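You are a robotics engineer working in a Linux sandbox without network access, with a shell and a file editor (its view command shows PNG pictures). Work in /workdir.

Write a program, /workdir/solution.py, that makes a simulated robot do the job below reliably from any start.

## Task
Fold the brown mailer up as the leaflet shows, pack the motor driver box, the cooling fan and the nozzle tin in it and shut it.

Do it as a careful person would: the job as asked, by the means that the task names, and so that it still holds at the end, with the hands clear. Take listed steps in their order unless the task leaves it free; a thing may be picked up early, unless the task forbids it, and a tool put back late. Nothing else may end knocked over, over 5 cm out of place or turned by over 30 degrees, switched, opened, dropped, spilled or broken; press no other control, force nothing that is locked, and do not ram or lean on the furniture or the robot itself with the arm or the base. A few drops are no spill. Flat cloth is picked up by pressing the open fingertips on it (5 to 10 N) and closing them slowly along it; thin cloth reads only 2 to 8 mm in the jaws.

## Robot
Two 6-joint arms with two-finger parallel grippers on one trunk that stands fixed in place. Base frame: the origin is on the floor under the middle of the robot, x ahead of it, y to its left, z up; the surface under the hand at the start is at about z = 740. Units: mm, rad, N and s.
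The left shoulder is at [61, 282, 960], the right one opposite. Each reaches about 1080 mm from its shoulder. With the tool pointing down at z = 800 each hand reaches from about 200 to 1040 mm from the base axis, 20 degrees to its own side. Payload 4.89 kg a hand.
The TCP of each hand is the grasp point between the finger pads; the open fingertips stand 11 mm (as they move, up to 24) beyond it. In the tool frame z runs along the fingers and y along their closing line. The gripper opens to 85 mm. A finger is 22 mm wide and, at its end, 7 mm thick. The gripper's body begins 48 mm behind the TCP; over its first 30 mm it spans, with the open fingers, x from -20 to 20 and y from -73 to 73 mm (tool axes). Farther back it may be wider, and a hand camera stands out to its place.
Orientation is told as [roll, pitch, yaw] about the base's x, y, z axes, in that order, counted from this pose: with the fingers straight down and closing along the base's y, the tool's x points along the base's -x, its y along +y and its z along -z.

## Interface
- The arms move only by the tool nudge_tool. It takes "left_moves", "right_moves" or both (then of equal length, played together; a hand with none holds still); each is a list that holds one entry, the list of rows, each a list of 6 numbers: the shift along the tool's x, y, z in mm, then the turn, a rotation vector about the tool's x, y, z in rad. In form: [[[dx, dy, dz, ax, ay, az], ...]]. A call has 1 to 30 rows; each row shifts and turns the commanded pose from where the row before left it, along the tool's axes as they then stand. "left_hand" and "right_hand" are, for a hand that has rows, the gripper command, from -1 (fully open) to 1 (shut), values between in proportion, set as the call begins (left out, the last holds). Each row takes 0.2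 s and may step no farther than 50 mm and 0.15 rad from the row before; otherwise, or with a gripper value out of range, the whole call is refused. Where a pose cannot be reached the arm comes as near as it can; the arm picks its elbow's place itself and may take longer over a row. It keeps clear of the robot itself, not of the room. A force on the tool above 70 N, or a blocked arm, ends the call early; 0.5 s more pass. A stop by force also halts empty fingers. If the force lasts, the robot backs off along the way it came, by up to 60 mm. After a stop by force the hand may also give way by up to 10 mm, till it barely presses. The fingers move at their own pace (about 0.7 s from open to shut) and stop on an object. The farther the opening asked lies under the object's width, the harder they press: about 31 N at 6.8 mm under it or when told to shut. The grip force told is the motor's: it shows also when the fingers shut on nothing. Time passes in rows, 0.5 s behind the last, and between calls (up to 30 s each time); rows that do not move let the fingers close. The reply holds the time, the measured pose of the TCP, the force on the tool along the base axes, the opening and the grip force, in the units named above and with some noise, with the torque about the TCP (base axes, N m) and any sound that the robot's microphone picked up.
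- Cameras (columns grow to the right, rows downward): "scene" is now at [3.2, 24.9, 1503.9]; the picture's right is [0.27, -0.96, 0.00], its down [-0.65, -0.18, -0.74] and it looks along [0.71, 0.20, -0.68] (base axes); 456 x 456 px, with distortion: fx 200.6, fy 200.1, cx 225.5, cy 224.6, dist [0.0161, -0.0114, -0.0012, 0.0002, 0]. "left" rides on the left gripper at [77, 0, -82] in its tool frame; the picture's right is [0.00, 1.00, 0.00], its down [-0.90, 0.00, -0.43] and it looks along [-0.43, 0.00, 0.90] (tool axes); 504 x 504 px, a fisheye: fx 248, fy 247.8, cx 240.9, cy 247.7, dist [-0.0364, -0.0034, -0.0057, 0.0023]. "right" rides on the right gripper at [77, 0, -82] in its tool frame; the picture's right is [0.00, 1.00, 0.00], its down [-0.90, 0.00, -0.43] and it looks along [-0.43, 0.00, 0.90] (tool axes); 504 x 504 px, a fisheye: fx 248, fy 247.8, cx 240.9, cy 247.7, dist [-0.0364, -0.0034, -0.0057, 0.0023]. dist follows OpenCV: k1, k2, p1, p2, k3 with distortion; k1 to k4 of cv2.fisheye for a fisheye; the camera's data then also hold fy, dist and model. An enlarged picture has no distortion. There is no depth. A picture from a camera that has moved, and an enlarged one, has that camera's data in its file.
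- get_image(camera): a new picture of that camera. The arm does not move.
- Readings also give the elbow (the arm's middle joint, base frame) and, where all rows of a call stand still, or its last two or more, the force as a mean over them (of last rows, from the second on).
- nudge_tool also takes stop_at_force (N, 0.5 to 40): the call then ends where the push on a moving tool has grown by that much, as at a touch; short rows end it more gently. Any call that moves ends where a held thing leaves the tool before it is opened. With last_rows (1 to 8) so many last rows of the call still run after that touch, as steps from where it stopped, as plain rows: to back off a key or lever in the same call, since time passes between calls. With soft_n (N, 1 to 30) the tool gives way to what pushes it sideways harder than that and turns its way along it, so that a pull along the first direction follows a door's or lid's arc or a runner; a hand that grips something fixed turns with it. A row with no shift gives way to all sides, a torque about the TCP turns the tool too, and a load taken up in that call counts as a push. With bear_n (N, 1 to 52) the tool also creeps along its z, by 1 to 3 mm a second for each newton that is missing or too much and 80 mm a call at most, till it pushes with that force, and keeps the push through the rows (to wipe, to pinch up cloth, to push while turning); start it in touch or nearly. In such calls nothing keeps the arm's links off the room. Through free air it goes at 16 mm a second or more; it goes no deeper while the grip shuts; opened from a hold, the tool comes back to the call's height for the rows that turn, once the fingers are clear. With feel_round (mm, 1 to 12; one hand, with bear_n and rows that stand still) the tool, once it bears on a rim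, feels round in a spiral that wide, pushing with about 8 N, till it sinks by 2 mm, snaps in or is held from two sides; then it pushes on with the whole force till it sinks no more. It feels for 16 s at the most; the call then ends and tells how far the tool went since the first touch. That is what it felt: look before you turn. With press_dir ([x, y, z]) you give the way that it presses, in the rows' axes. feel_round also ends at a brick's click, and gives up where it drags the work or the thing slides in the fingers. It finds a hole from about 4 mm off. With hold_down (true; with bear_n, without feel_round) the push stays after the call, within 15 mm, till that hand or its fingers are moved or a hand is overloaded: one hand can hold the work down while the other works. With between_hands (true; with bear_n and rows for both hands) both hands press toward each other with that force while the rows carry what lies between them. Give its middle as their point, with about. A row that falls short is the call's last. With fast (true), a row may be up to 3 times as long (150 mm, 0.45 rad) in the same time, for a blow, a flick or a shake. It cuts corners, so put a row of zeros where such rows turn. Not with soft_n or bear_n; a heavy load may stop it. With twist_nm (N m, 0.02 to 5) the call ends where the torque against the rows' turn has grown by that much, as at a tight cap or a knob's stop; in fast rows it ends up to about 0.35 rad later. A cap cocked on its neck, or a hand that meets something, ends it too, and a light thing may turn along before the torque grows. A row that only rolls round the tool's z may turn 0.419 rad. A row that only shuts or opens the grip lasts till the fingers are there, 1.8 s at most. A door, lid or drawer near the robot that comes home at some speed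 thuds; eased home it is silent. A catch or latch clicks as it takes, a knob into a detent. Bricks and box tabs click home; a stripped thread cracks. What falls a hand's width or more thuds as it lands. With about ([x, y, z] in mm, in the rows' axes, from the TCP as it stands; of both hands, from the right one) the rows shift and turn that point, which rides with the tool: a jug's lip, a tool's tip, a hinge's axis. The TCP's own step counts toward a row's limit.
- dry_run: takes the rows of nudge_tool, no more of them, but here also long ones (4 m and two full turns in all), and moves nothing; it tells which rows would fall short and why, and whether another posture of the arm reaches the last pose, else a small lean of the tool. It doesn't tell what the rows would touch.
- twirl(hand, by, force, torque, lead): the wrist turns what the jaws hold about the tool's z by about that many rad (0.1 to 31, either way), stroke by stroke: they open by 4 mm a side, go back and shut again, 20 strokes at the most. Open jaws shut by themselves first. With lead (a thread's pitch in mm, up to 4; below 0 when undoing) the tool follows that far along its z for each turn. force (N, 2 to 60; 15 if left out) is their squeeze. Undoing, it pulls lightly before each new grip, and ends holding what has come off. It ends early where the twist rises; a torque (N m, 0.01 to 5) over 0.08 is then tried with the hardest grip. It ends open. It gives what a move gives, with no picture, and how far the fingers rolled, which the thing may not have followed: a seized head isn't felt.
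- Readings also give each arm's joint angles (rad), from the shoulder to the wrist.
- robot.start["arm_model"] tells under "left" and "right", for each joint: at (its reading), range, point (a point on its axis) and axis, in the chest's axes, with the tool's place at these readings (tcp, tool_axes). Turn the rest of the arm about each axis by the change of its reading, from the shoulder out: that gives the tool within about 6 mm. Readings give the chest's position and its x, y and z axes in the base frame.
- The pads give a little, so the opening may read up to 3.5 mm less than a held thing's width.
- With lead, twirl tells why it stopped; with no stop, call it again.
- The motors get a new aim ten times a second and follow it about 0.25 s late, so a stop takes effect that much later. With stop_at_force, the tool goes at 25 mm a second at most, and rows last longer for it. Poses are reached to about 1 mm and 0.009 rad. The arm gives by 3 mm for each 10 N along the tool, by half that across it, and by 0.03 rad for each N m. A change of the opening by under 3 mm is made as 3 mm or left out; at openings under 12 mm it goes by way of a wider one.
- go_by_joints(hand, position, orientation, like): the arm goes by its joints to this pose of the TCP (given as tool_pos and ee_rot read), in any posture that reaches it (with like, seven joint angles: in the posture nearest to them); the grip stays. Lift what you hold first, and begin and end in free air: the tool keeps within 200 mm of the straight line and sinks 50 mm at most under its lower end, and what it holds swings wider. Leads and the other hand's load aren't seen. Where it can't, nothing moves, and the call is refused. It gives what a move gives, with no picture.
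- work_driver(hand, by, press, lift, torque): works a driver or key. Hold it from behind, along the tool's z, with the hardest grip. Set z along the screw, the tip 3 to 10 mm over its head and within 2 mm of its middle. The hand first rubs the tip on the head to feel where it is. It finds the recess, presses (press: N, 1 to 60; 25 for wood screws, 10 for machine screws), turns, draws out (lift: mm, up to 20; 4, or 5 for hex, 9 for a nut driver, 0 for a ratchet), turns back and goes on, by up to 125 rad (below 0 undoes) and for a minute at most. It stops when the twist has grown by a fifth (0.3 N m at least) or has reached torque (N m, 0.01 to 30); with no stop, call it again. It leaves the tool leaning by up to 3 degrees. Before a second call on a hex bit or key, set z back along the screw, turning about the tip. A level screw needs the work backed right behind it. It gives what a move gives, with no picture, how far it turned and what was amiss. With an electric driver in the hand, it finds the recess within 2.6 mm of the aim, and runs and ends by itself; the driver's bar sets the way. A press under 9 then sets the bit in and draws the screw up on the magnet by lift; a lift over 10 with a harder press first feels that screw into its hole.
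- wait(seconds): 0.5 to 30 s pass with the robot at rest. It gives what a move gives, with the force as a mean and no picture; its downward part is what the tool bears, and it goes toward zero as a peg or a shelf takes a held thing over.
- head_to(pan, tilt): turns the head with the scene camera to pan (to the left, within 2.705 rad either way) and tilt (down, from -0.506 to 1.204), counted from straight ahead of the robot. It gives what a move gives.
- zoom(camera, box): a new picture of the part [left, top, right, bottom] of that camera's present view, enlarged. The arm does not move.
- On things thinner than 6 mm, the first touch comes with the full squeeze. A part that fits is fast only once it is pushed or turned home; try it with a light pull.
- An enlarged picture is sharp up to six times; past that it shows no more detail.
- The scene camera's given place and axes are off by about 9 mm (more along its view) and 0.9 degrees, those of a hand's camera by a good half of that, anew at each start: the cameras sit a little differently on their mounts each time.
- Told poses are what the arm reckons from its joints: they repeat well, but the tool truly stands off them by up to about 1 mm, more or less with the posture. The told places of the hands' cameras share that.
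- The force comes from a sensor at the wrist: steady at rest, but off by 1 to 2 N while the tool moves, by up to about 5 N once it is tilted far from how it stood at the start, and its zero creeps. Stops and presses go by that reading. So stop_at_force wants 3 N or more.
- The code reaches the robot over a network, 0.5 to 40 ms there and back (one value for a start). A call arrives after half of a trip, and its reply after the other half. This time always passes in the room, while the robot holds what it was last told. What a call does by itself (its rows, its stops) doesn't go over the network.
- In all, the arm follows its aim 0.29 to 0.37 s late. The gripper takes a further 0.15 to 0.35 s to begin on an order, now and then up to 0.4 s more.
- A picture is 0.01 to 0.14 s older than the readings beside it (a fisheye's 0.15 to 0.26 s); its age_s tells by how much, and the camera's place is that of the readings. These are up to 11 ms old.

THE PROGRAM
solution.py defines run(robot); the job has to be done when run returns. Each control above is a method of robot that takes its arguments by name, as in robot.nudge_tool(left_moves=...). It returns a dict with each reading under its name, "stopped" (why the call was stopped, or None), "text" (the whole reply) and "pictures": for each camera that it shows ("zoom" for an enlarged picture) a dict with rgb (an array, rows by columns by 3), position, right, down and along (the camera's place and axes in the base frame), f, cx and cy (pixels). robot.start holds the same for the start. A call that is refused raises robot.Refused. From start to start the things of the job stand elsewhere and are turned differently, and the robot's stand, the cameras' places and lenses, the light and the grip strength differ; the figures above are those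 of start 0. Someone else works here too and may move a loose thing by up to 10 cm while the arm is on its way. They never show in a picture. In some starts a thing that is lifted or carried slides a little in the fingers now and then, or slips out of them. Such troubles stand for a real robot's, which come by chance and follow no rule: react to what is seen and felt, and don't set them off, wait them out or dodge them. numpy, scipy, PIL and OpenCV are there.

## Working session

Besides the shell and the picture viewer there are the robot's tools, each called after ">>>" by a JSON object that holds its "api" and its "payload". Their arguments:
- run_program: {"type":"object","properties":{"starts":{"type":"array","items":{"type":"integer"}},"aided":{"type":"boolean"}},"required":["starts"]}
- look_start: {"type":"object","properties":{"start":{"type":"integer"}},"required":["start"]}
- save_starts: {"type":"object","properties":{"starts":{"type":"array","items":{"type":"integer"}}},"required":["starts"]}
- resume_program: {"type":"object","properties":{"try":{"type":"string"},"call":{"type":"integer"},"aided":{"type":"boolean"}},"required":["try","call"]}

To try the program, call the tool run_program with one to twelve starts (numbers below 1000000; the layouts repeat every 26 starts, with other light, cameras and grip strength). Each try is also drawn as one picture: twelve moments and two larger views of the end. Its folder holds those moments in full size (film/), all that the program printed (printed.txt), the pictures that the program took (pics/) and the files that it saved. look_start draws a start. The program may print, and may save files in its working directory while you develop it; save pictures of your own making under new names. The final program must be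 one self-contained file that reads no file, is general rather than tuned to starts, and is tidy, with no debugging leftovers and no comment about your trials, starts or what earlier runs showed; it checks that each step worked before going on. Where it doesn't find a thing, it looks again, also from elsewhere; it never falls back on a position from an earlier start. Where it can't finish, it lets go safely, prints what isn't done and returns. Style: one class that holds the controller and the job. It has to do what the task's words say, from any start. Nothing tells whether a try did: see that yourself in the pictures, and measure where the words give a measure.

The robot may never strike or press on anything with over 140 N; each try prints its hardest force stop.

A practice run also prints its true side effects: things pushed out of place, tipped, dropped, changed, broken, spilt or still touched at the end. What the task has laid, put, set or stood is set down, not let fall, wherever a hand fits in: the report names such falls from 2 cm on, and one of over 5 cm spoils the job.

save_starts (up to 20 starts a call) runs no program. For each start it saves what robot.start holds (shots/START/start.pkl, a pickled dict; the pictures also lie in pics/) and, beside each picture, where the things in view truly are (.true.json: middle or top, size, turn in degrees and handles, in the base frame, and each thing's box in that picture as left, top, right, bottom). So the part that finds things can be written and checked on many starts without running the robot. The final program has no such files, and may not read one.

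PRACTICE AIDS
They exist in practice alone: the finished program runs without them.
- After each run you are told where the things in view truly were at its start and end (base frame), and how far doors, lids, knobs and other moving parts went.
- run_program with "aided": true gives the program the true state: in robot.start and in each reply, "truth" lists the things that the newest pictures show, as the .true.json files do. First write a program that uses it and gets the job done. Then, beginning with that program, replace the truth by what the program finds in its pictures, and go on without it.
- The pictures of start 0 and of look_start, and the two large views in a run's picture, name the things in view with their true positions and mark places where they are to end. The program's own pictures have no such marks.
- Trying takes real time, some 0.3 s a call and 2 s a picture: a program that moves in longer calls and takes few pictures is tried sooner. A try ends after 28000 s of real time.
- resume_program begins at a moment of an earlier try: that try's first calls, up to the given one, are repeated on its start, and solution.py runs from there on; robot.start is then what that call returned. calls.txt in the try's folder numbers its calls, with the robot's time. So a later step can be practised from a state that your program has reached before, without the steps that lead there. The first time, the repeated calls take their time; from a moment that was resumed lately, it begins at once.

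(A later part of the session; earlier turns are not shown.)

View /workdir/pics/check.png

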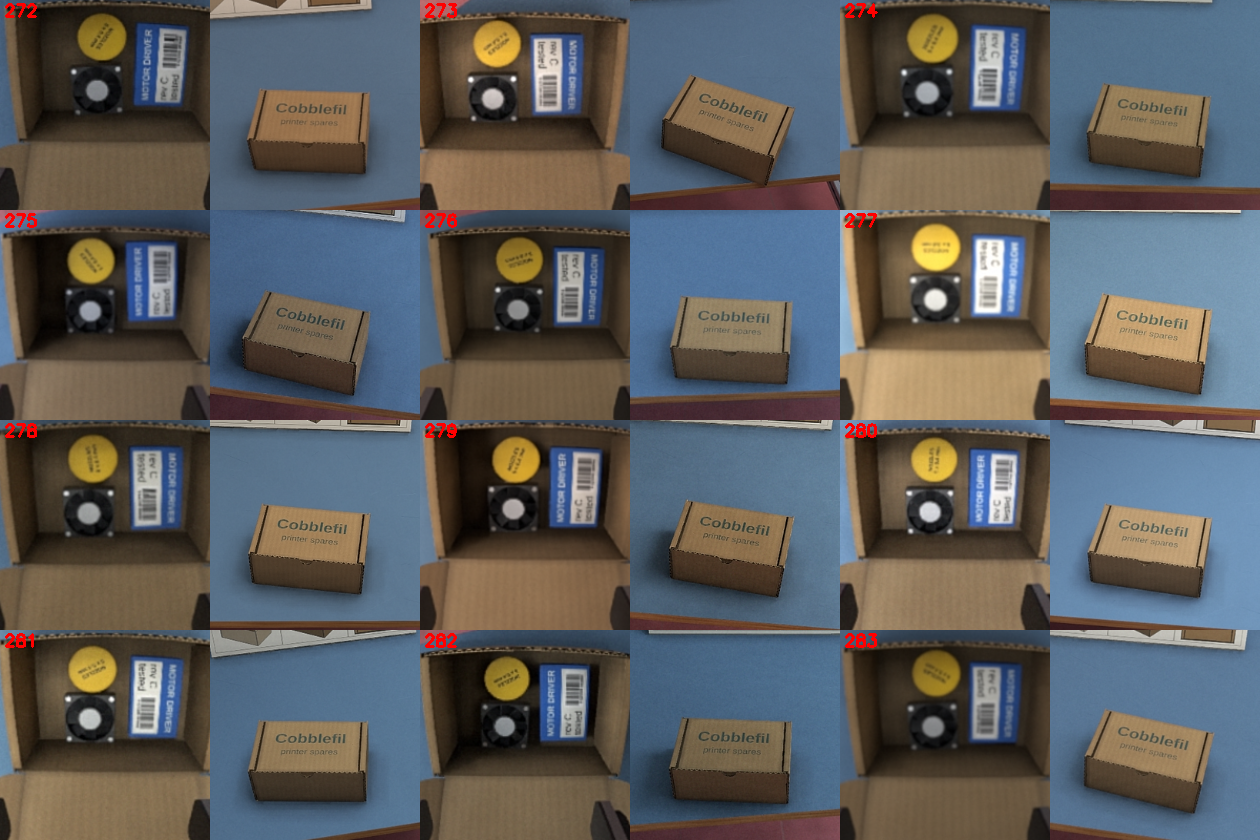

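```bash
cd /workdir && sed -n 900,1435p solution.py
```

```text
        if self.holds(name, side):
            way = [(vec(*pos[:2], max(pos[2], above[0][2])), rot), above, self.grip_pose(name, spot, heading, lean, 24)]
            self.move({HAND[side]: way}, 25, carrying=True)
            self.set_down(spot, heading)

    def sweep(self, goal):
        """Poses through which the blank is dragged."""
        change = vec(*(goal[:2] - self.origin[:2]), wrapped(goal[2] - self.yaw))
        count = max(1, math.ceil(max(np.linalg.norm(change[:2]) / 15, abs(change[2]) / 4)))
        return [self.place + change * k / count for k in range(count + 1)]

    def work_place(self):
        """The mailer's pose on this table at which both arms have room for every fold."""
        heading, edge, end = self.table
        depth, across = max(690 * cos(heading), edge + 77), np.clip(end + 567, -10, 85) - 250 * sin(heading)
        return vec(*(spin(heading) @ vec(depth, across, 0))[:2], 0.47 * heading - 100)

    def in_the_way(self, spots):
        """Which of these spots the dragged blank or the folding hands may pass over."""
        goal = self.work_place()
        u, v = np.moveaxis((spots[..., :2] - goal[:2]) @ spin(goal[2])[:2, :2], -1, 0)
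        hands = ((np.abs(u) < 320) & (v < 370)) | ((np.abs(u) < 410) & (np.abs(v) < 75))
        outlines = [in_base(place, lifted_to(panel[3], 0)) for place in self.sweep(goal) for panel in PANELS.values()]
        swept = grown(stencil([outline - self.origin for outline in outlines], 900, 5), 13)
        row, column = np.moveaxis(np.clip(np.int32((spots[..., :2] - self.origin[:2]) / 5 + 180.5), 0, 360), -1, 0)
        return hands | (swept[row, column] > 0)

    def parking_spot(self, name, side):
        """The nearest bare place within this hand's reach at which an item is out of the way."""
        spots = self.spots[cv2.erode(self.bare, grown(np.pad([[1]], 12), 12)) > 0][:, :2]
        reach = np.linalg.norm(spots - SHOULDER[side], axis=1)
        depth = spots @ (cos(self.table[0]), sin(self.table[0])) - self.table[1]
        good = ~self.in_the_way(spots) & (reach > 330) & (reach < 800) & (depth > 50) & (depth < 420)
        for other in self.neighbours(name):
            good &= np.linalg.norm(spots - other, axis=1) > 105
        if not good.any():
            raise RuntimeError(f"there is no room for the {name}")
        now = self.places[name][0]
        return min(spots[good], key=lambda spot: np.linalg.norm(spot - now) + 20 * np.linalg.norm(self.inboard(spot)))

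    def clear_away(self, name):
        """Sets an item aside if it is in the way or hard to reach."""
        spot = self.whereabouts(name)
        side = self.nearer_side(spot)
        reach = np.linalg.norm(spot - SHOULDER[side])
        if reach < 830 and (self.locked or not self.in_the_way(spot)):
            return
        lean = float(np.clip((reach - 820) / 5, 0, 36))
        self.pick(name, side, bearing(spot - SHOULDER[side]), lean)
        spot, heading = self.parking_spot(name, side), self.work_place()[2] + 90
        self.move({HAND[side]: [self.grip_pose(name, spot, heading, lean, 24)]}, 25, carrying=True)
        self.set_down(spot, heading)
        self.let_go(side, 90)

    def drag(self):
        """Slides the blank, by one outer wall under the open fingertips, to where both hands reach all of it."""
        def pressing(place, height):
            return in_base(place, vec(wall, 0, 2 * HALF + tip_reach(85) + height)), spin(place[2] + flip) @ DOWN

        def awkwardness(choice):
            tips = np.array([in_base(place, oblong(choice[1], choice[1], -49, 49))[:, :2] for place in places])
            overhang = self.table[1] + 10 - (tips @ (cos(self.table[0]), sin(self.table[0]))).min()
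            reach = np.linalg.norm(tips.mean(1) - SHOULDER[choice[0]], axis=1).max()
            return reach + 4 * max(0, overhang) + 20 * max(0, reach - 890)
        for _ in range(8):
            places = self.sweep(self.work_place())
            if np.linalg.norm((places[-1] - places[0]) * (1, 0.9, 4)) < 10:
                self.rest(1, -1)
                return
            side, wall = min(((side, wall) for side in HAND for wall in (-123, 123)), key=awkwardness)
            hand, middle = HAND[side], places[len(places) // 2]
            self.rest(-side)
            flip = 0 if abs(wrapped(middle[2] - bearing(middle[:2] - SHOULDER[side]))) < 90 else 180
            self.move({hand: [pressing(places[0], 150)]}, openings={hand: 85})
            self.locate()
            places = self.sweep(self.work_place())
            self.move({hand: [pressing(places[0], 15), (*pressing(places[0], -3), 6)]})
            self.bear(side, -UP, 16, rows=5)
            depth = self.aim[hand][0][2] - pressing(places[0], 0)[0][2]
            # The fingertips slip on the card, so they go and turn farther than the blank is to.
            extra = min(0.45, 25 / (abs(places[-1][2] - self.yaw) + 1))
            poses = [pressing(place, depth) for place in places]
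            path = [(pos + 0.1 * (pos - poses[0][0]), spin(extra * (place[2] - self.yaw)) @ rot)
                    for place, (pos, rot) in zip(places, poses)]
            self.move({hand: path + path[-1:]})
            self.origin, self.yaw = vec(*places[-1][:2], TABLE), places[-1][2]
            self.let_go(side, 200)
            self.locate()
        raise RuntimeError("the blank does not follow the fingers")

    def in_tray(self, spot):
        return (spot[:2] - self.origin[:2]) @ spin(self.yaw)[:2, :2]

    def lay_in(self, name, side):
        """Carries an item over the wall and sets it on the tray's floor; the first one is then pushed aside."""
        def holding(u, v, height, tilted=0):
            return self.grip_pose(name, in_base(self.place, vec(u, v, 0)), self.yaw + 90, lean, height, tilted)
        hand, (u, v) = HAND[side], SLOTS[name]
        u, lean, tilt = {DRIVER: (-14, 0, 0), FAN: (u, 10, -6), TIN: (u, 0, -4)}[name]
        self.pick(name, side, self.yaw + 90, lean)
        self.locate()
        self.move({hand: [holding(side * 215, 0, 40), holding(side * 170, 0, 86)]}, 30, carrying=True)
        for _ in range(3):
            self.move({hand: [holding(u * 0.5, v * 0.8, 86, tilt)]}, 30, carrying=True)
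            if self.locate() < 5:
                break
        if self.move({hand: [holding(u, v, 45, tilt), holding(u, v, 28, tilt)]}, 5, carrying=True, stop_at_force=10):
            raise RuntimeError(f"the {name} met the tray's wall")
        floor = 2 * HALF + ITEMS[name][1] / 2 * sin(-tilt)
        self.set_down(in_base(self.place, vec(u, v, 0)), self.yaw + 90, floor, tilt, 5)
        if name == DRIVER:
            way = [(18, 34, 45)] * 3 + [(31, 30, 8), (31, 8, 8)] + [(SLOTS[name][0] + 38, 8, 5)] * 3 + [(8, 12, 8)]
            self.go(side, [((side * across, v, z), attitude(), pace) for across, z, pace in way], 0)
        self.move({hand: [holding(u * 0.5, v * 0.8, 110)]})

    def shove(self, name):
        """Slides an item over the tray's floor to its slot."""
        place = self.in_tray(self.places[name][0])
        side = 1 if place[0] > 0 else -1
        start = np.clip(place, (-44, -30), (44, 30))
        self.rest(1, -1)
        self.brace(-side)
        self.slide(name, side, start, np.clip(start + SLOTS[name] - place, (-44, -32), (44, 32)))
        self.rest(1, -1)

    def look_in_tray(self, side):
        """Notes where the items lie in the tray, and returns how well each of them matches there."""
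        self.go(side, [((10, 20, 175), attitude())], 85)
        self.locate()
        view, scores = self.look(HAND[side]), {}
        for name in sorted(self.lifted):
            scores[name], spot, yaw = search_tray(name, view, self.mounts[HAND[side]], self.place)
            if scores[name] > SURE[name]:
                self.places[name] = (spot, yaw)
        return scores

    def astray(self, name):
        """Whether a packed item lies off its slot or in the way of the lid's flaps."""
        spot, yaw = self.places[name]
        u, v, _ = (LOOKS[name][1][0][0] @ spin(yaw - self.yaw).T + (*self.in_tray(spot), 0)).T
        return np.abs(u).max() > 69 or v.min() < -50.5 or np.linalg.norm(self.in_tray(spot) - SLOTS[name]) > 8

    def stow(self, name):
        """Packs an item and sees that all packed so far lie where they should."""
        self.rest(*self.holding)
        side = -1 if name == DRIVER else 1
        if name in self.lifted and self.look_in_tray(side)[name] > SURE[name]:
            self.packed.add(name)
        if name not in self.packed:
            self.rest(side)
            self.clear_away(name)
            side = self.nearer_side(self.whereabouts(name))
            self.lifted.add(name)
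            self.lay_in(name, side)
            self.packed.add(name)
        for _ in range(TRIES):
            scores = self.look_in_tray(side)
            if scores[name] < 0.4:
                self.packed.discard(name)
                raise RuntimeError(f"the {name} is not in the tray")
            stray = [item for item in ITEMS if scores.get(item, 0) > SURE[item] and self.astray(item)]
            if not stray:
                break
            self.shove(stray[0])
        self.rest(side)

    # ---- Folding the tray

    def pin(self, side):
        """Lets this hand hold the half-built tray down while the other works on its own side."""
        if f"{HAND[side]}_outer" in self.locked:
            self.hold(side, RIDGE, attitude(), 0, 42)
        else:
            self.hold(side, (45, 29, 2), attitude(0, 25, -15), 0, 42)

    def expect(self, name, angle, least):
        """Looks whether a crease has stayed bent."""
        self.locate(**{name: angle})
        if self.angles[name] < least:
            raise RuntimeError(f"the {name.replace('_', ' ')} stands at only {self.angles[name]:.0f} degrees")

    def pinch(self, side):
        self.still(side, 1, 0)
        if not 1 < self.width(side) < 8:
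            raise RuntimeError("the card is not between the fingers")

    def peel(self, side, name, edge, azimuth, length, angle, finger=1, newtons=8):
        """Bends a flat flap up by pushing one fingertip against its edge, so that it stays a little raised."""
        if self.angles.get(name, 0) > 16:
            return
        edge, out = vec(*edge, 0), vec(cos(azimuth), sin(azimuth), 0)
        att = attitude(azimuth if finger > 0 else azimuth + 180, 6, azimuth)
        self.go(side, [(edge + 7 * out + 50 * UP, att), (edge + 7 * out + 8 * UP, att, 25)], 40, finger=finger)
        self.settle(side)
        self.go(side, [(edge + 7 * out - 1.3 * UP, att, 5), (edge - 1.5 * out - 1.3 * UP, att, 4.5)], finger=finger)
        self.bear(side, -out, newtons, rows=5)
        start = self.tip(side, finger, aimed=True)
        steps = [2, 5, 9, 14, *np.linspace(20, angle, int((angle - 20) / 6) + 1)]
        arc = [(start + length * ((cos(a) - 1) * out + sin(a) * UP), att) for a in steps]
        self.bear(side, -out * cos(angle / 2) - UP * sin(angle / 2), newtons, arc, finger=finger)
        off = self.tip(side, finger, aimed=True) + 15 * out + 8 * UP
        self.go(side, [(off, att), (edge + 14 * out + 55 * UP, att)], finger=finger)
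        self.settle(side)
        self.expect(name, 21, 13)

    def lid_side(self):
        """The side whose hand has the shorter way to its wing of the lid."""
        return min(HAND, key=lambda side: np.linalg.norm(in_base(self.place, vec(side * 380, 290, 0))[:2] - SHOULDER[side]))

    def lift_back(self, side):
        """Takes the lid by a wing and carries the back wall past upright with it."""
        def carry(back, lid):
            point, rot = on_panel("right_wing", {"back": back, "lid": lid, "right_wing": 28}, 109, 189)
            return point, rot @ attitude(20, 90, 20)
        self.go(side, [((180, 150, 150), attitude())], 40)
        self.peel(side, f"{HAND[side]}_wing", (137, 191), 0, 60, 52, newtons=7)
        wedge = carry(0, 0)[1]
        self.go(side, [((150, 200, 30), wedge), ((145, 198, 12), wedge), ((112, 190, 13), wedge, 15)], finger=1)
        self.go(side, [carry(6, 0)], step=10)
        self.pinch(side)
        self.go(side, [carry(back, -0.33 * (back - 6)) for back in range(12, 103, 6)])
        self.go(side, [carry(back, lid) for back, lid in ((90, -27), (75, -20), (60, -15), (50, -12))])
        self.still(side, 1, 40)
        point, att = carry(50, -12)
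        self.go(side, [(point - 50 * att[:, 2], att)])
        self.angles["lid"] = -8
        self.expect("back", 42, 25)

    def raise_back(self):
        """Presses the back wall far over, so that it springs back to nearly upright."""
        def stick(lean, toward):
            return attitude(toward - 90, lean, toward)

        def behind(back, lean, toward, u=64, gap=0.0):
            return against("back", {"back": back}, u, 114.5, stick(lean, toward), gap)
        side = self.lid_side()
        self.hold(-side, (0, -35, 2), attitude(0, 15, -90), 85, 42)
        if self.angles.get("back", 0) < 25:
            self.lift_back(side)
        self.go(side, [((165, 160, 90), stick(64, 20)), ((160, 160, 35), stick(66, 20))], 0)
        self.settle(side)
        self.go(side, [((64, 150, 35), stick(66, 20))], step=25)
        self.go(side, [((64, 140, 70), stick(68, 24)), ((64, 112, 98), stick(66, 33)), ((64, 85, 105), stick(64, 35))], step=12)
        sweep = [behind(80, 62, 38), behind(95, 58, 42, 60), behind(110, 52, 48, 52), behind(125, 46, 55, 44),
                 behind(138, 40, 62, 38)]
        for way, pace in ((sweep, 12), ([behind(140, 40, 62, 38), behind(148, 40, 62, 38)], 6)):
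            self.go(side, way, step=pace)
            self.bear(side, -UP, 42, rows=15)
        away = [behind(85, 60, 40, 64, 10), ((90, 125, 55), stick(62, 35)), ((170, 125, 55), stick(62, 25))]
        self.go(side, sweep[:0:-1] + away, step=20)
        self.settle(side)
        self.angles.update(left_back_ear=-35, right_back_ear=-35, lid=-29)
        self.expect("back", 82, 72)

    def raise_front(self):
        """Wedges a finger under the front wall, raises it and presses it far over."""
        def under(front):
            return on_panel("front", {"front": front}, 30, -116.5, 0)[0], wedge

        def push(front, lean, gap=0.0):
            return against("front", {"front": front}, 30, -116.5, attitude(90, lean, -90), gap)
        wedge = attitude(90, 60, -90)
        if 1 in self.holding:
            self.rest(-1, 1)
        self.pin(-1)
        self.go(1, [((190, 0, 130), attitude(20, 30, 0)), ((60, -135, 130), attitude(90, 6, -90))], 40)
        self.peel(1, "front", (30, -125.5), -90, 69, 55, finger=-1)
        self.go(1, [((30, -139, 25), wedge), ((30, -132, 12), wedge), ((30, -110, 13), wedge)], finger=-1, step=15)
        self.go(1, [under(a) for a in range(30, 111, 10)] + [((30, -110, 62), wedge)], finger=-1)
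        self.go(1, [push(55, 60, 15)], 0)
        sweep = [push(a, 60 - (a - 60) * 0.5) for a in range(60, 141, 10)]
        self.go(1, sweep)
        self.bear(1, -UP, 36, rows=20)
        self.go(1, sweep[:2:-1] + [push(80, 50, 15), ((45, -115, 55), attitude(80, 50, -80))])
        self.settle(1)
        self.angles.update(left_front_ear=-41, right_front_ear=-41)
        self.expect("front", 88, 76)

    def fold_ear(self, side, wall):
        """Pushes an ear flat against its wall; it springs back to square."""
        def push(ear, gap=0.0):
            toward = end * np.interp(ear, (5, 20, 110, 170), (15, 0, 0, -27))
            att = attitude(toward, np.interp(ear, (90, 150), (50, 35)), toward)
            return against(f"right_{wall}_ear", {wall: 84, f"right_{wall}_ear": ear}, 123, end * 71, att, gap)
        end = 1 if wall == "back" else -1
        att = push(-15)[1]
        self.pin(-side)
        self.go(side, [((170, end * 118, 50), att), ((152, end * 116, 20), att), ((114, end * 112, 16), att)], 0)
        self.go(side, [push(ear) for ear in (*range(-15, 162, 16), 170, 170)], step=14)
        self.go(side, [push(150, 2), push(125, 3), push(100, 5), push(75, 8), ((165, end * 20, 45), attitude(0, 50, 0))])
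        self.expect(f"{HAND[side]}_{wall}_ear", 88, 55)

    def straighten_front(self, side):
        """Pushes the front wall upright again, which sags when its first ear is folded."""
        def push(front, gap=0.0):
            return against("front", {"front": front}, 60, -112, attitude(45, 45, -45), gap)
        self.go(side, [((150, -85, 70), attitude(20, 45, -20)), push(78, 15)], 0)
        self.go(side, [push(78), push(86), push(94), push(94)], step=8)
        self.go(side, [push(80, 12), ((160, -80, 70), attitude(20, 45, -20))])

    def curl_side(self, side):
        """Lifts the inner wall's free edge and leads it over the tray, so that the side stays curled."""
        wedge = attitude(0, 60, 0)
        curl = [(242, 28, 35), (235, 10, 43), (219, 10, 49), (207, 33, 53), (196, 60, 56), (178, 80, 60), (155, 98, 60),
                (130, 110, 60), (105, 114, 55), (80, 112, 50), (60, 104, 45), (45, 90, 40), (36, 72, 35), (36, 55, 30)]
        curl = [((u, 0, z), attitude(0, lean, 0)) for u, z, lean in curl]
        self.go(side, [((240, 0, 70), attitude(0, 6, 0))], 40)
        self.peel(side, f"{HAND[side]}_inner", (230.5, 0), 0, 69.5, 70)
        self.go(side, curl, finger=1, step=15)
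        self.go(side, curl[-2:7:-1] + [((160, 0, 115), wedge), ((180, 0, 45), wedge)], finger=1, step=30)
        self.angles.update({f"{HAND[side]}_inner": 58, f"{HAND[side]}_top": 5})
        self.expect(f"{HAND[side]}_outer", 40, 20)

    def pinch_side(self, side):
        """Raises the outer wall and works the jaws down over it and the inner wall."""
        roll = [(165, 0, 35, 60), (128, 5, 40, 60), (112, 10, 52, 60), (100, 15, 57, 60), (91, 20, 58, 55), (90.5, 27, 56, 30),
                (90.5, 27, 50, 10), (90.5, 27, 46, 0)]
        self.go(side, [((u, v, z), attitude(0, lean, 0)) for u, v, z, lean in roll], 56, finger=1, step=15)
        self.let_go(-side, 60)
        for opening, pace, way in ((56, 7, [(70.5, 46)]), (40, 5, [(70.5, 46), (70.5, 46), (70.5, 38), (77.5, 30)]),
                                   (26, 4, [(77.5, 30), (77.5, 30), (77.5, 25), (81, 20)]), (0, 3, [(85.2, 20)] * 5)):
            self.go(side, [((u, 27, z), attitude()) for u, z in way], opening, pace)
        self.angles.update({f"{HAND[side]}_outer": 90, f"{HAND[side]}_top": 53, f"{HAND[side]}_inner": 125})
        if not 6 < self.width(side) < 30:
            raise RuntimeError(f"the {HAND[side]} walls are not between the fingers")

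    def felt_shift(self, side):
        """How far the side wall between the jaws stands from where the mailer is believed to be."""
        return spin(self.yaw) @ vec(side * np.clip(self.tip(side)[0] + self.width(side) / 2 - 89.7, -7, 7), 0, 0)

    def lock_side(self, side):
        """One hand keeps the inner wall's foot over the slots while the other presses the tabs home."""
        other, slant, inward = -side, attitude(0, 46, 0), vec(-1, 0, 0)
        self.go(other, [((10, -15, 100), attitude(0, 25, 0)), ((-10, -15, 80), slant)], 0)
        self.locate()
        miss = 0.6 * np.clip(self.felt_shift(side), -3, 3)
        self.bias, self.origin = self.bias + miss, self.origin + miss
        self.go(other, [((-45, -15, 40), slant), ((-66, -15, 16), slant, 20), ((-73, -15, 13), slant, 4)])
        self.settle(other)
        self.bear(other, inward, 10, rows=7)
        self.bear(other, -UP, 20, rows=8, hold_down=True)
        self.origin = self.origin + self.felt_shift(side)
        clicks = self.clicks
        self.go(side, [((85, 27, 20), attitude())] * 3 + [((85, 27, 92), attitude(), 25)], 20)
        self.go(side, [((*RIDGE[:2], 88), attitude())] * 2 + [((*RIDGE[:2], 78), attitude(), 6)], 0)
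        self.bear(side, -UP, 10, rows=6)
        self.holding[side] = RIDGE
        for _ in range(3):
            self.bear(side, -UP, 28, rows=6, hold_down=True)
            if self.clicks == clicks:
                self.go(other, [(self.tip(other) + (-1, 0, 2.5), slant, 5)])
                self.bear(other, inward, 10, rows=5)
            self.bear(side, -UP, 50, rows=8, hold_down=True)
            self.go(other, [(self.tip(other) + (2.5, 0, 1), slant, 5)] * 3)
            if self.clicks > clicks:
                break
        else:
            raise RuntimeError(f"the {HAND[side]} tabs did not click")
        square = [f"{HAND[side]}_{name}" for name in ("outer", "top", "inner", "front_ear", "back_ear")]
        self.angles.update(dict.fromkeys(square, 90), front=89, back=89 if self.locked else 85)
        self.locked.update(square + ["front", "back"] * bool(self.locked))
        self.go(other, [((-55, -10, 22), slant, 15), ((-10, 0, 90), slant), ((90, 0, 130), attitude(0, 25, 0))])

    def close_side(self, side):
        """Rolls one side over the ears and locks its tabs in the floor."""
        outer = f"{HAND[side]}_outer"
        if outer not in self.locked:
            self.pin(-side)
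            if self.angles.get(outer, 0) < 20:
                if not self.locked:
                    self.straighten_front(side)
                self.curl_side(side)
            self.pinch_side(side)
            self.lock_side(side)
        self.locate()

    # ---- Shutting the lid

    def on_lid(self, name, angles, u, v, z, att):
        """Place and attitude that ride on the lid or one of its flaps, with these creases changed."""
        point, rot = on_panel(name, {**self.angles, **angles}, u, v, z)
        return point, rot @ att

    def crease_tuck(self):
        """Bends the tuck flap over, and with it brings the lid upright."""
        def grip(lid, tuck, away=0.0):
            u, v = 42 + 0.77 * away, 262 + 0.64 * away
            return self.on_lid("tuck", {"lid": lid, "tuck": tuck}, u, v, HALF, attitude(40, 90, 40))
        side = self.lid_side()
        self.brace(-side)
        self.locate(lid=self.angles["lid"])
        lid, tuck = self.angles["lid"], min(self.angles.get("tuck", 0), 58)
        self.go(side, [((200, 120, 250), attitude(0, 30, 30))])
        self.go(side, [grip(lid, tuck, 75), grip(lid, tuck, 60)], 50)
        self.go(side, [grip(lid, tuck)], step=20)
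        self.pinch(side)
        back = min(lid, -28)
        self.go(side, [grip(*bend) for bend in np.linspace((lid, tuck), (back, 112), 15)[1:]])
        self.go(side, [grip(*bend) for bend in np.linspace((back, 112), (38, 46), 11)[1:]])
        self.go(side, [grip(*bend) for bend in np.linspace((38, 46), (0, 56), 6)[1:]])
        self.still(side, 1, 30)
        self.go(side, [grip(0, 56, 70)], step=25)
        self.angles["tuck"] = 55
        self.expect("lid", 0, -15)
        self.expect("tuck", 55, 35)

    def fold_wing(self, side):
        """Bends a wing over between the fingers and then squeezes it flat on the lid; it springs back to square."""
        def grip(wing, away=0.0):
            u, v = 110 + 0.57 * away, 188 + 0.82 * away
            return self.on_lid("right_wing", {"right_wing": wing}, u, v, HALF, attitude(55, 90, 55))

        def astride(u, z, pace=None):
            return (*self.on_lid("lid", {}, u, 184 + 0.25 * (u - 42), z, attitude(26, 90, 26)), pace)
        name = f"{HAND[side]}_wing"
        self.let_go(side, 60)
        self.go(side, [((200, 50, 215), attitude(0, 45, 10))])
        self.brace(-side)
        self.locate(**{"lid": self.angles["lid"], name: self.angles.get(name, 0)})
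        wing = self.angles[name]
        self.go(side, [grip(wing, 75), grip(wing, 60)], 56)
        self.go(side, [grip(wing)], step=20)
        self.go(side, [grip(wing)] * 4 + [grip(a) for a in np.linspace(wing, 120, 15)[1:]], 7)
        self.go(side, [grip(a) for a in range(112, 55, -8)])
        self.still(side, 1, 36)
        self.go(side, [grip(56, 65)], step=25)
        self.expect(name, 56, 42)
        over = [astride(155, 45), astride(135, 27), astride(105, 27, 15), astride(80, 27, 8), astride(44, 27, 12)]
        self.go(side, over, finger=-1)
        self.go(side, [astride(44, HALF, 3)] + [astride(44, HALF)] * 6, 0)
        flat = 5 < self.width(side) < 12
        self.go(side, [astride(44, 9, 3), astride(44, 9), astride(100, 9, 14), astride(170, 9)], 36)
        self.expect(name, 94, 78)
        if not flat:
            raise RuntimeError(f"the {HAND[side]} wing was not squeezed flat")

    def shut_lid(self):
        """One finger lowers the lid while the other keeps the tuck flap bent in; then the lid is pressed home."""
        def on_top(lid, back, lean):
            return self.on_lid("lid", {"lid": lid}, 0, 235.1 - back, 0, np.eye(3))[0], attitude(90, lean, -90)

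        def astride(lid, tuck, reach):
            front = self.on_lid("tuck", {"lid": lid, "tuck": tuck}, 0, 235.1 + reach, 0, np.eye(3))[0]
            corner, rot = self.on_lid("lid", {"lid": lid}, 0, 235.1, 0, np.eye(3))
            _, along, below = (front - corner) @ rot
            back = math.sqrt(56 ** 2 - below ** 2) - along
            _, ahead, up = front - on_top(lid, back, 0)[0]
            return on_top(lid, back, bearing((-ahead, -up)))
        self.brace(1)
        self.go(-1, [((190, 40, 260), attitude(30, 50, 20)), ((80, 40, 300), attitude(70, 10, 0))])
        if self.angles["lid"] < 65:
            begin = min(self.angles["lid"] - 12, 30)
            point, att = on_top(begin, 15, 0)
            self.go(-1, [(point + 85 * UP, att), (point, att, 20)], 85, finger=1)
            self.go(-1, [on_top(lid, 15, -0.47 * max(lid, 0)) for lid in np.linspace(begin, 38, 14)], finger=1)
            self.go(-1, [(*on_top(38, 15, -18), 5)] * 2, 56, finger=1)
            bend = [astride(47, tuck, 47) for tuck in (*range(55, 106, 5), 109, 113)]
            self.go(-1, [on_top(47, 15, -9)] + bend, finger=1, step=6)
            self.go(-1, [astride(lid, 113, 47 - (lid - 47) * 0.42) for lid in (50, 53, 56, 59, 62, 66)], finger=1)
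            down = ((68, 15), (72, 10), (77, 5), (82, 0), (86, -3), (90, -4))
            self.go(-1, [on_top(lid, 48, lean) for lid, lean in down], finger=1, step=4)
            self.let_go(-1, 40)
        self.go(-1, [((0, -40, 125), attitude(90)), ((0, -40, 95), attitude(90), 15)], 0)
        self.bear(-1, -UP, 12, rows=14)
        home = self.tip(-1)[2] < 75
        self.let_go(-1, 70)
        self.let_go(1, 60)
        self.rest(1, -1)
        self.angles["tuck"] = 90
        self.locked.update(PANELS)
        self.expect("lid", 90, 85)
        self.expect("tuck", 90, 75)
        if not home:
            raise RuntimeError("the lid does not go home")

    # ---- The job

    def withdraw(self):
        """Sets down what is carried and draws both hands back the way they point, the one that holds the mailer last."""
        for side in sorted(HAND, key=lambda side: side in self.holding):
            hand = HAND[side]
            with contextlib.suppress(RuntimeError, self.robot.Refused):
                if side in self.holding:
                    self.let_go(side, 80)
                elif self.load and self.load[1] == side:
                    self.put_back()
                elif self.pose(hand)[0][2] < TABLE + 260:
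                    pos, rot = self.pose(hand)
                    gripping = self.width(side) > self.opening[hand] + 1.5 or 0 < self.opening[hand] < 12
                    wider = min(85, self.width(side) + 14) if gripping else None
                    back, wrist = -90 * rot[:, 2], pos - WRIST * rot[:, 2]
                    back += self.inboard(wrist + back) - self.inboard(wrist) if self.table else 0
                    self.move({hand: [(pos, rot)] * 3 + [(pos + back, rot)]}, 15, {hand: wider})
            with contextlib.suppress(RuntimeError, self.robot.Refused):
                if self.table:
                    self.rest(side)
                    self.settle(side)
        self.load = None

    def insist(self, step, *args):
        """Does a step; if it goes wrong, lets go, looks anew and does it again."""
        for _ in range(TRIES - 1):
            try:
                return step(*args)
            except RuntimeError as trouble:
                print(f"Trying again, because {trouble}.")
                self.withdraw()
                if step != self.survey:
                    self.locate(**{name: self.angles.get(name, 0) for name in PANELS if name not in self.locked | {"base"}})
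                    self.find_items([name for name in ITEMS if name not in self.packed], self.overview())
        return step(*args)

    def run(self):
        steps = [("find the mailer and the items", self.survey)]
        steps += [(f"set the {name} aside", self.clear_away, name) for name in ITEMS]
        steps += [("slide the blank within reach", self.drag)]
        steps += [("raise the back wall", self.raise_back), ("raise the front wall", self.raise_front)]
        for side, hand in HAND.items():
            steps += [(f"fold the {hand} {wall} ear in", self.fold_ear, side, wall) for wall in ("front", "back")]
            steps += [(f"roll and lock the {hand} side", self.close_side, side)]
        steps += [(f"pack the {name}", self.stow, name) for name in ITEMS]
        steps += [("fold the tuck flap", self.crease_tuck)]
        steps += [(f"fold the {hand} wing", self.fold_wing, side) for side, hand in HAND.items()]
        steps += [("shut the lid", self.shut_lid)]
        for done, (what, step, *args) in enumerate(steps):
            try:
                self.insist(step, *args)
            except Exception as trouble:
                print(f"Stopped, because {trouble}. Not done: {'; '.join(what for what, *_ in steps[done:])}.")
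                self.withdraw()
                return
        print("The mailer is folded, packed and shut.")


def run(robot):
    MailerJob(robot).run()
```

```bash
cd /workdir && head -c 1500 runs/057_start272/calls.txt; echo; wc runs/057_start272/calls.txt; ls runs/057_start272/pics | tr '\n' ' ' | head -c 5000; echo; ls runs/057_start272/film
```

```text
1 1.3 s nudge_tool
2 2.4 s head_to
3 2.4 s get_image
4 3.9 s wait
5 3.9 s get_image
6 4.0 s get_image
7 4.0 s zoom
8 4.1 s zoom
9 5.9 s nudge_tool
10 7.6 s nudge_tool
11 7.6 s zoom
12 9.7 s nudge_tool
13 10.8 s wait
14 10.8 s get_image
15 13.3 s nudge_tool
16 14.4 s wait
17 14.4 s get_image
18 18.5 s nudge_tool
19 19.6 s wait
20 19.6 s get_image
21 21.9 s nudge_tool
22 23.6 s nudge_tool
23 24.7 s wait
24 24.7 s get_image
25 27.3 s nudge_tool
26 28.3 s wait
27 28.3 s get_image
28 32.5 s nudge_tool
29 33.5 s wait
30 33.5 s get_image
31 37.1 s nudge_tool
32 37.1 s zoom
33 40.8 s wait
34 40.8 s get_image
35 40.9 s get_image
36 40.9 s zoom
37 41.0 s zoom
38 55.2 s nudge_tool
39 59.1 s nudge_tool
40 60.2 s wait
41 60.2 s get_image
42 63.0 s nudge_tool
43 64.1 s wait
44 64.1 s get_image
45 66.4 s nudge_tool
46 67.8 s nudge_tool
47 70.0 s nudge_tool
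48 71.1 s nudge_tool
49 73.3 s nudge_tool
50 74.3 s wait
51 76.9 s nudge_tool
52 79.0 s nudge_tool
53 80.4 s nudge_tool
54 81.5 s nudge_tool
55 84.0 s nudge_tool
56 87.7 s nudge_tool
57 88.8 s wait
58 88.8 s get_image
59 90.7 s nudge_tool
60 91.7 s wait
61 91.8 s get_image
62 93.2 s nudge_tool
63 94.6 s nudge_tool
64 96.8 s nudge_tool
65 97.9 s nudge_tool
66 99.4 s nudge_tool
67 100.5 s wait
68 103.1 s nudge_tool
69 105.0 s nudge_tool
70 106.4 s nudge_tool
71 107.5 s nudge_tool
72 108.6 s nudge_tool
73 110.9 s nudge_tool
74 112.0 s wait
75 112.0 s get_image
76 113.6 s nudge_tool
77 114.6 s wait
78 114.7 s get_image
79 115.9 s nudge_tool
8
  598  2392 12543 runs/057_start272/calls.txt
000_left.json 000_left.png 000_right.json 000_right.png 000_scene.json 000_scene.png 003_scene.json 003_scene.png 005_left.json 005_left.png 006_right.json 006_right.png 007_zoom.json 007_zoom.png 008_zoom.json 008_zoom.png 012_zoom.json 012_zoom.png 015_right.json 015_right.png 019_right.json 019_right.png 023_right.json 023_right.png 028_left.json 028_left.png 031_left.json 031_left.png 035_left.json 035_left.png 037_zoom.json 037_zoom.png 040_left.json 040_left.png 041_right.json 041_right.png 042_zoom.json 042_zoom.png 043_zoom.json 043_zoom.png 048_left.json 048_left.png 052_left.json 052_left.png 069_right.json 069_right.png 073_right.json 073_right.png 090_right.json 090_right.png 094_right.json 094_right.png 110_zoom.json 110_zoom.png 111_left.json 111_left.png 112_right.json 112_right.png 121_zoom.json 121_zoom.png 122_left.json 122_left.png 123_right.json 123_right.png 127_zoom.json 127_zoom.png 128_left.json 128_left.png 129_right.json 129_right.png 137_zoom.json 137_zoom.png 138_left.json 138_left.png 139_right.json 139_right.png 144_zoom.json 144_zoom.png 145_left.json 145_left.png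 146_right.json 146_right.png 153_zoom.json 153_zoom.png 154_left.json 154_left.png 155_right.json 155_right.png 159_zoom.json 159_zoom.png 160_left.json 160_left.png 161_right.json 161_right.png 168_zoom.json 168_zoom.png 169_left.json 169_left.png 170_right.json 170_right.png 176_zoom.json 176_zoom.png 177_left.json 177_left.png 178_right.json 178_right.png 184_zoom.json 184_zoom.png 185_left.json 185_left.png 186_right.json 186_right.png 196_zoom.json 196_zoom.png 197_left.json 197_left.png 198_right.json 198_right.png 208_zoom.json 208_zoom.png 209_left.json 209_left.png 210_right.json 210_right.png 222_zoom.json 222_zoom.png 223_left.json 223_left.png 224_right.json 224_right.png 228_zoom.json 228_zoom.png 229_left.json 229_left.png 230_right.json 230_right.png 237_zoom.json 237_zoom.png 238_left.json 238_left.png 239_right.json 239_right.png 248_zoom.json 248_zoom.png 249_left.json 249_left.png 250_right.json 250_right.png 259_zoom.json 259_zoom.png 260_left.json 260_left.png 261_right.json 261_right.png 264_left.json 264_left.png 265_right.json 265_right.png 266_zoom.json 266_zoom.png 267_zoom.json 267_zoom.png 270_zoom.json 270_zoom.png 271_left.json 271_left.png 272_right.json 272_right.png 278_zoom.json 278_zoom.png 279_left.json 279_left.png 280_right.json 280_right.png 291_zoom.json 291_zoom.png 292_left.json 292_left.png 293_right.json 293_right.png 298_zoom.json 298_zoom.png 299_left.json 299_left.png 300_right.json 300_right.png 306_zoom.json 306_zoom.png 307_left.json 307_left.png 308_right.json 308_right.png 320_zoom.json 320_zoom.png 321_left.json 321_left.png 322_right.json 322_right.png 326_zoom.json 326_zoom.png 327_left.json 327_left.png 328_right.json 328_right.png 339_zoom.json 339_zoom.png 340_left.json 340_left.png 341_right.json 341_right.png 356_zoom.json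 356_zoom.png 357_left.json 357_left.png 358_right.json 358_right.png 364_zoom.json 364_zoom.png 365_left.json 365_left.png 366_right.json 366_right.png 371_zoom.json 371_zoom.png 372_left.json 372_left.png 373_right.json 373_right.png 382_zoom.json 382_zoom.png 383_left.json 383_left.png 384_right.json 384_right.png 388_zoom.json 388_zoom.png 389_left.json 389_left.png 390_right.json 390_right.png 400_zoom.json 400_zoom.png 401_left.json 401_left.png 402_right.json 402_right.png 414_zoom.json 414_zoom.png 415_left.json 415_left.png 416_right.json 416_right.png 424_left.json 424_left.png 427_left.json 427_left.png 433_zoom.json 433_zoom.png 434_left.json 434_left.png 435_right.json 435_right.png 440_zoom.json 440_zoom.png 441_left.json 441_left.png 442_right.json 442_right.png 452_zoom.json 452_zoom.png 453_left.json 453_left.png 454_right.json 454_right.png 455_left.json 455_left.png 461_right.json 461_right.png 465_right.json 465_right.png 471_zoom.json 471_zoom.png 472_left.json 472_left.png 473_right.json 473_right.png 477_zoom.json 477_zoom.png 478_left.json 478_left.png 479_right.json 479_right.png 488_zoom.json 488_zoom.png 489_left.json 489_left.png 490_right.json 490_right.png 491_right.json 491_right.png 498_right.json 498_right.png 501_right.json 501_right.png 507_zoom.json 507_zoom.png 508_left.json 508_left.png 509_right.json 509_right.png 513_zoom.json 513_zoom.png 514_left.json 514_left.png 515_right.json 515_right.png 525_zoom.json 525_zoom.png 526_left.json 526_left.png 527_right.json 527_right.png 528_right.json 528_right.png 532_zoom.json 532_zoom.png 533_left.json 533_left.png 534_right.json 534_right.png 540_zoom.json 540_zoom.png 541_left.json 541_left.png 542_right.json 542_right.png 544_zoom.json 544_zoom.png 545_left.json 545_left.png 546_right.json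 546_right.png 558_zoom.json 558_zoom.png 559_left.json 559_left.png 560_right.json 560_right.png 562_zoom.json 562_zoom.png 563_left.json 563_left.png 564_right.json 564_right.png 568_zoom.json 568_zoom.png 569_left.json 569_left.png 570_right.json 570_right.png 578_zoom
00_0s.png
01_32s.png
02_70s.png
03_109s.png
04_155s.png
05_213s.png
06_267s.png
07_379s.png
08_524s.png
09_682s.png
10_759s.png
11_856s.png
```

View /workdir/runs/057_start273/film.png

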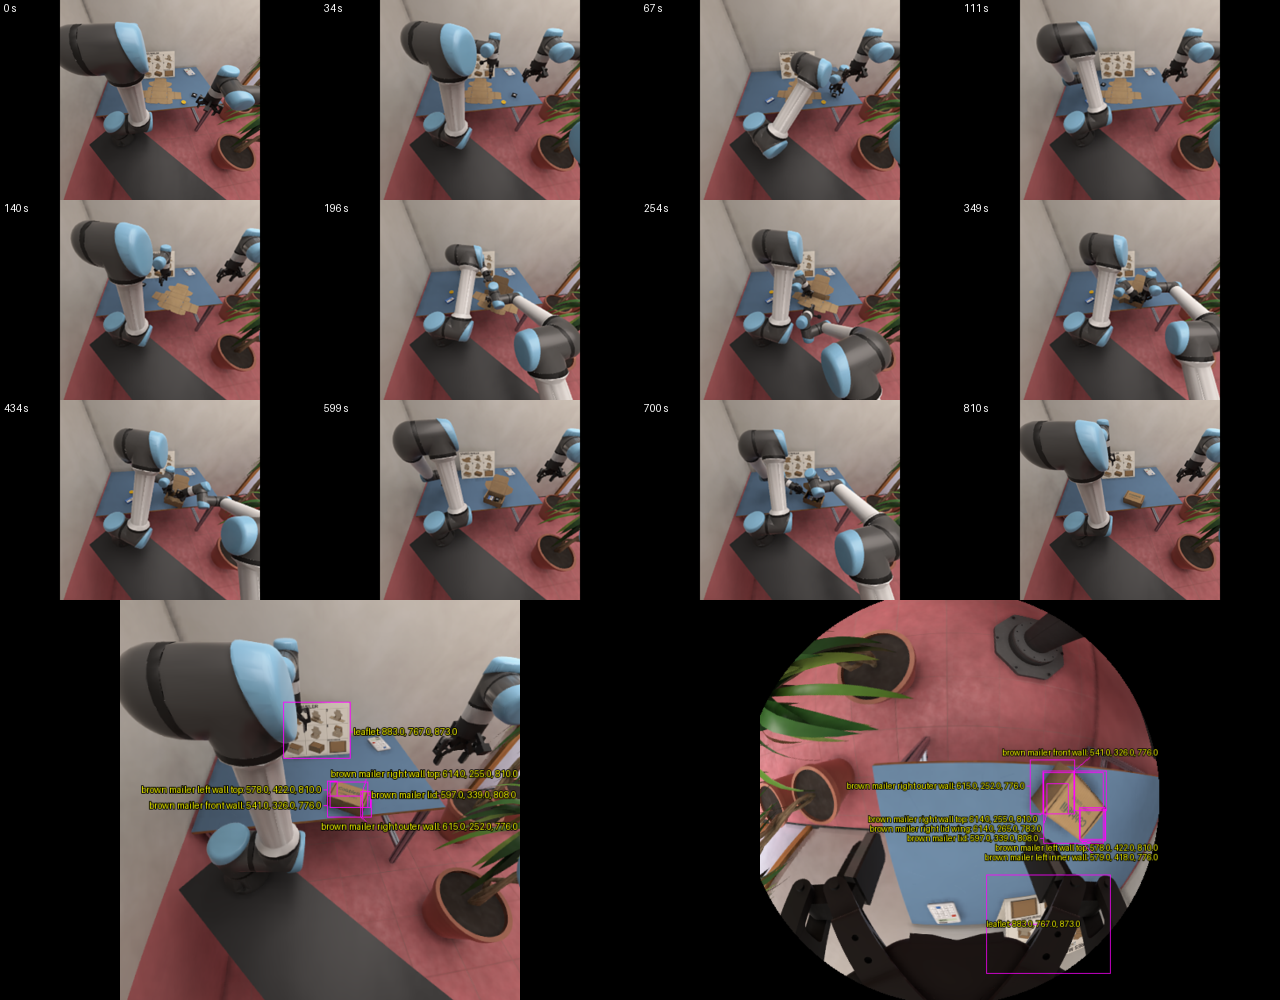

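```bash
cd /workdir && sed -n 150,240p runs/057_start272/calls.txt | awk '{printf "%s:%s:%s ", $1,$2,$4}'; echo; python3 - <<'E'
import cv2,numpy as np,json
d='runs/057_start272/pics/'
names=['228_zoom','237_zoom','248_zoom','259_zoom','270_zoom','278_zoom','249_left','250_right']
t=[]
for n in names:
    a=cv2.resize(cv2.imread(d+n+'.png'),(340,340)); cv2.putText(a,n,(4,16),0,0.55,(0,0,255),2); t.append(a)
cv2.imwrite('pics/t.png',np.vstack([np.hstack(t[:4]),np.hstack(t[4:])]))
E
```

```text
150:192.8:wait 151:192.8:zoom 152:192.8:get_image 153:192.9:get_image 154:194.8:nudge_tool 155:195.7:nudge_tool 156:197.4:nudge_tool 157:198.8:nudge_tool 158:199.8:wait 159:199.8:zoom 160:199.9:get_image 161:199.9:get_image 162:202.6:nudge_tool 163:205.2:nudge_tool 164:206.7:nudge_tool 165:208.4:nudge_tool 166:211.2:nudge_tool 167:212.3:nudge_tool 168:213.3:wait 169:213.4:zoom 170:213.4:get_image 171:213.5:get_image 172:217.5:nudge_tool 173:218.6:nudge_tool 174:220.3:nudge_tool 175:224.2:nudge_tool 176:225.9:nudge_tool 177:227.9:nudge_tool 178:229.1:nudge_tool 179:230.2:wait 180:230.2:zoom 181:230.3:get_image 182:230.3:get_image 183:235.5:nudge_tool 184:237.0:nudge_tool 185:239.9:nudge_tool 186:243.4:nudge_tool 187:247.1:nudge_tool 188:249.2:nudge_tool 189:253.0:nudge_tool 190:257.1:nudge_tool 191:258.1:wait 192:258.2:zoom 193:258.2:get_image 194:258.3:get_image 195:261.1:nudge_tool 196:262.6:nudge_tool 197:263.7:wait 198:263.7:zoom 199:263.8:get_image 200:263.8:get_image 201:266.0:nudge_tool 202:266.9:nudge_tool 203:268.6:nudge_tool 204:269.9:nudge_tool 205:271.0:wait 206:271.0:zoom 207:271.1:get_image 208:271.1:get_image 209:276.7:nudge_tool 210:278.2:nudge_tool 211:279.7:nudge_tool 212:281.4:nudge_tool 213:284.1:nudge_tool 214:285.3:nudge_tool 215:286.3:wait 216:286.3:zoom 217:286.4:get_image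 218:286.4:get_image 219:290.5:nudge_tool 220:293.5:nudge_tool 221:296.1:nudge_tool 222:299.9:nudge_tool 223:301.1:nudge_tool 224:304.0:nudge_tool 225:305.1:wait 226:305.1:zoom 227:305.2:get_image 228:305.2:get_image 229:319.3:wait 230:319.4:get_image 231:319.4:get_image 232:319.5:zoom 233:319.5:zoom 234:326.8:nudge_tool 235:327.8:wait 236:327.8:zoom 237:327.9:get_image 238:327.9:get_image 239:330.0:nudge_tool 240:330.9:nudge_tool 
```

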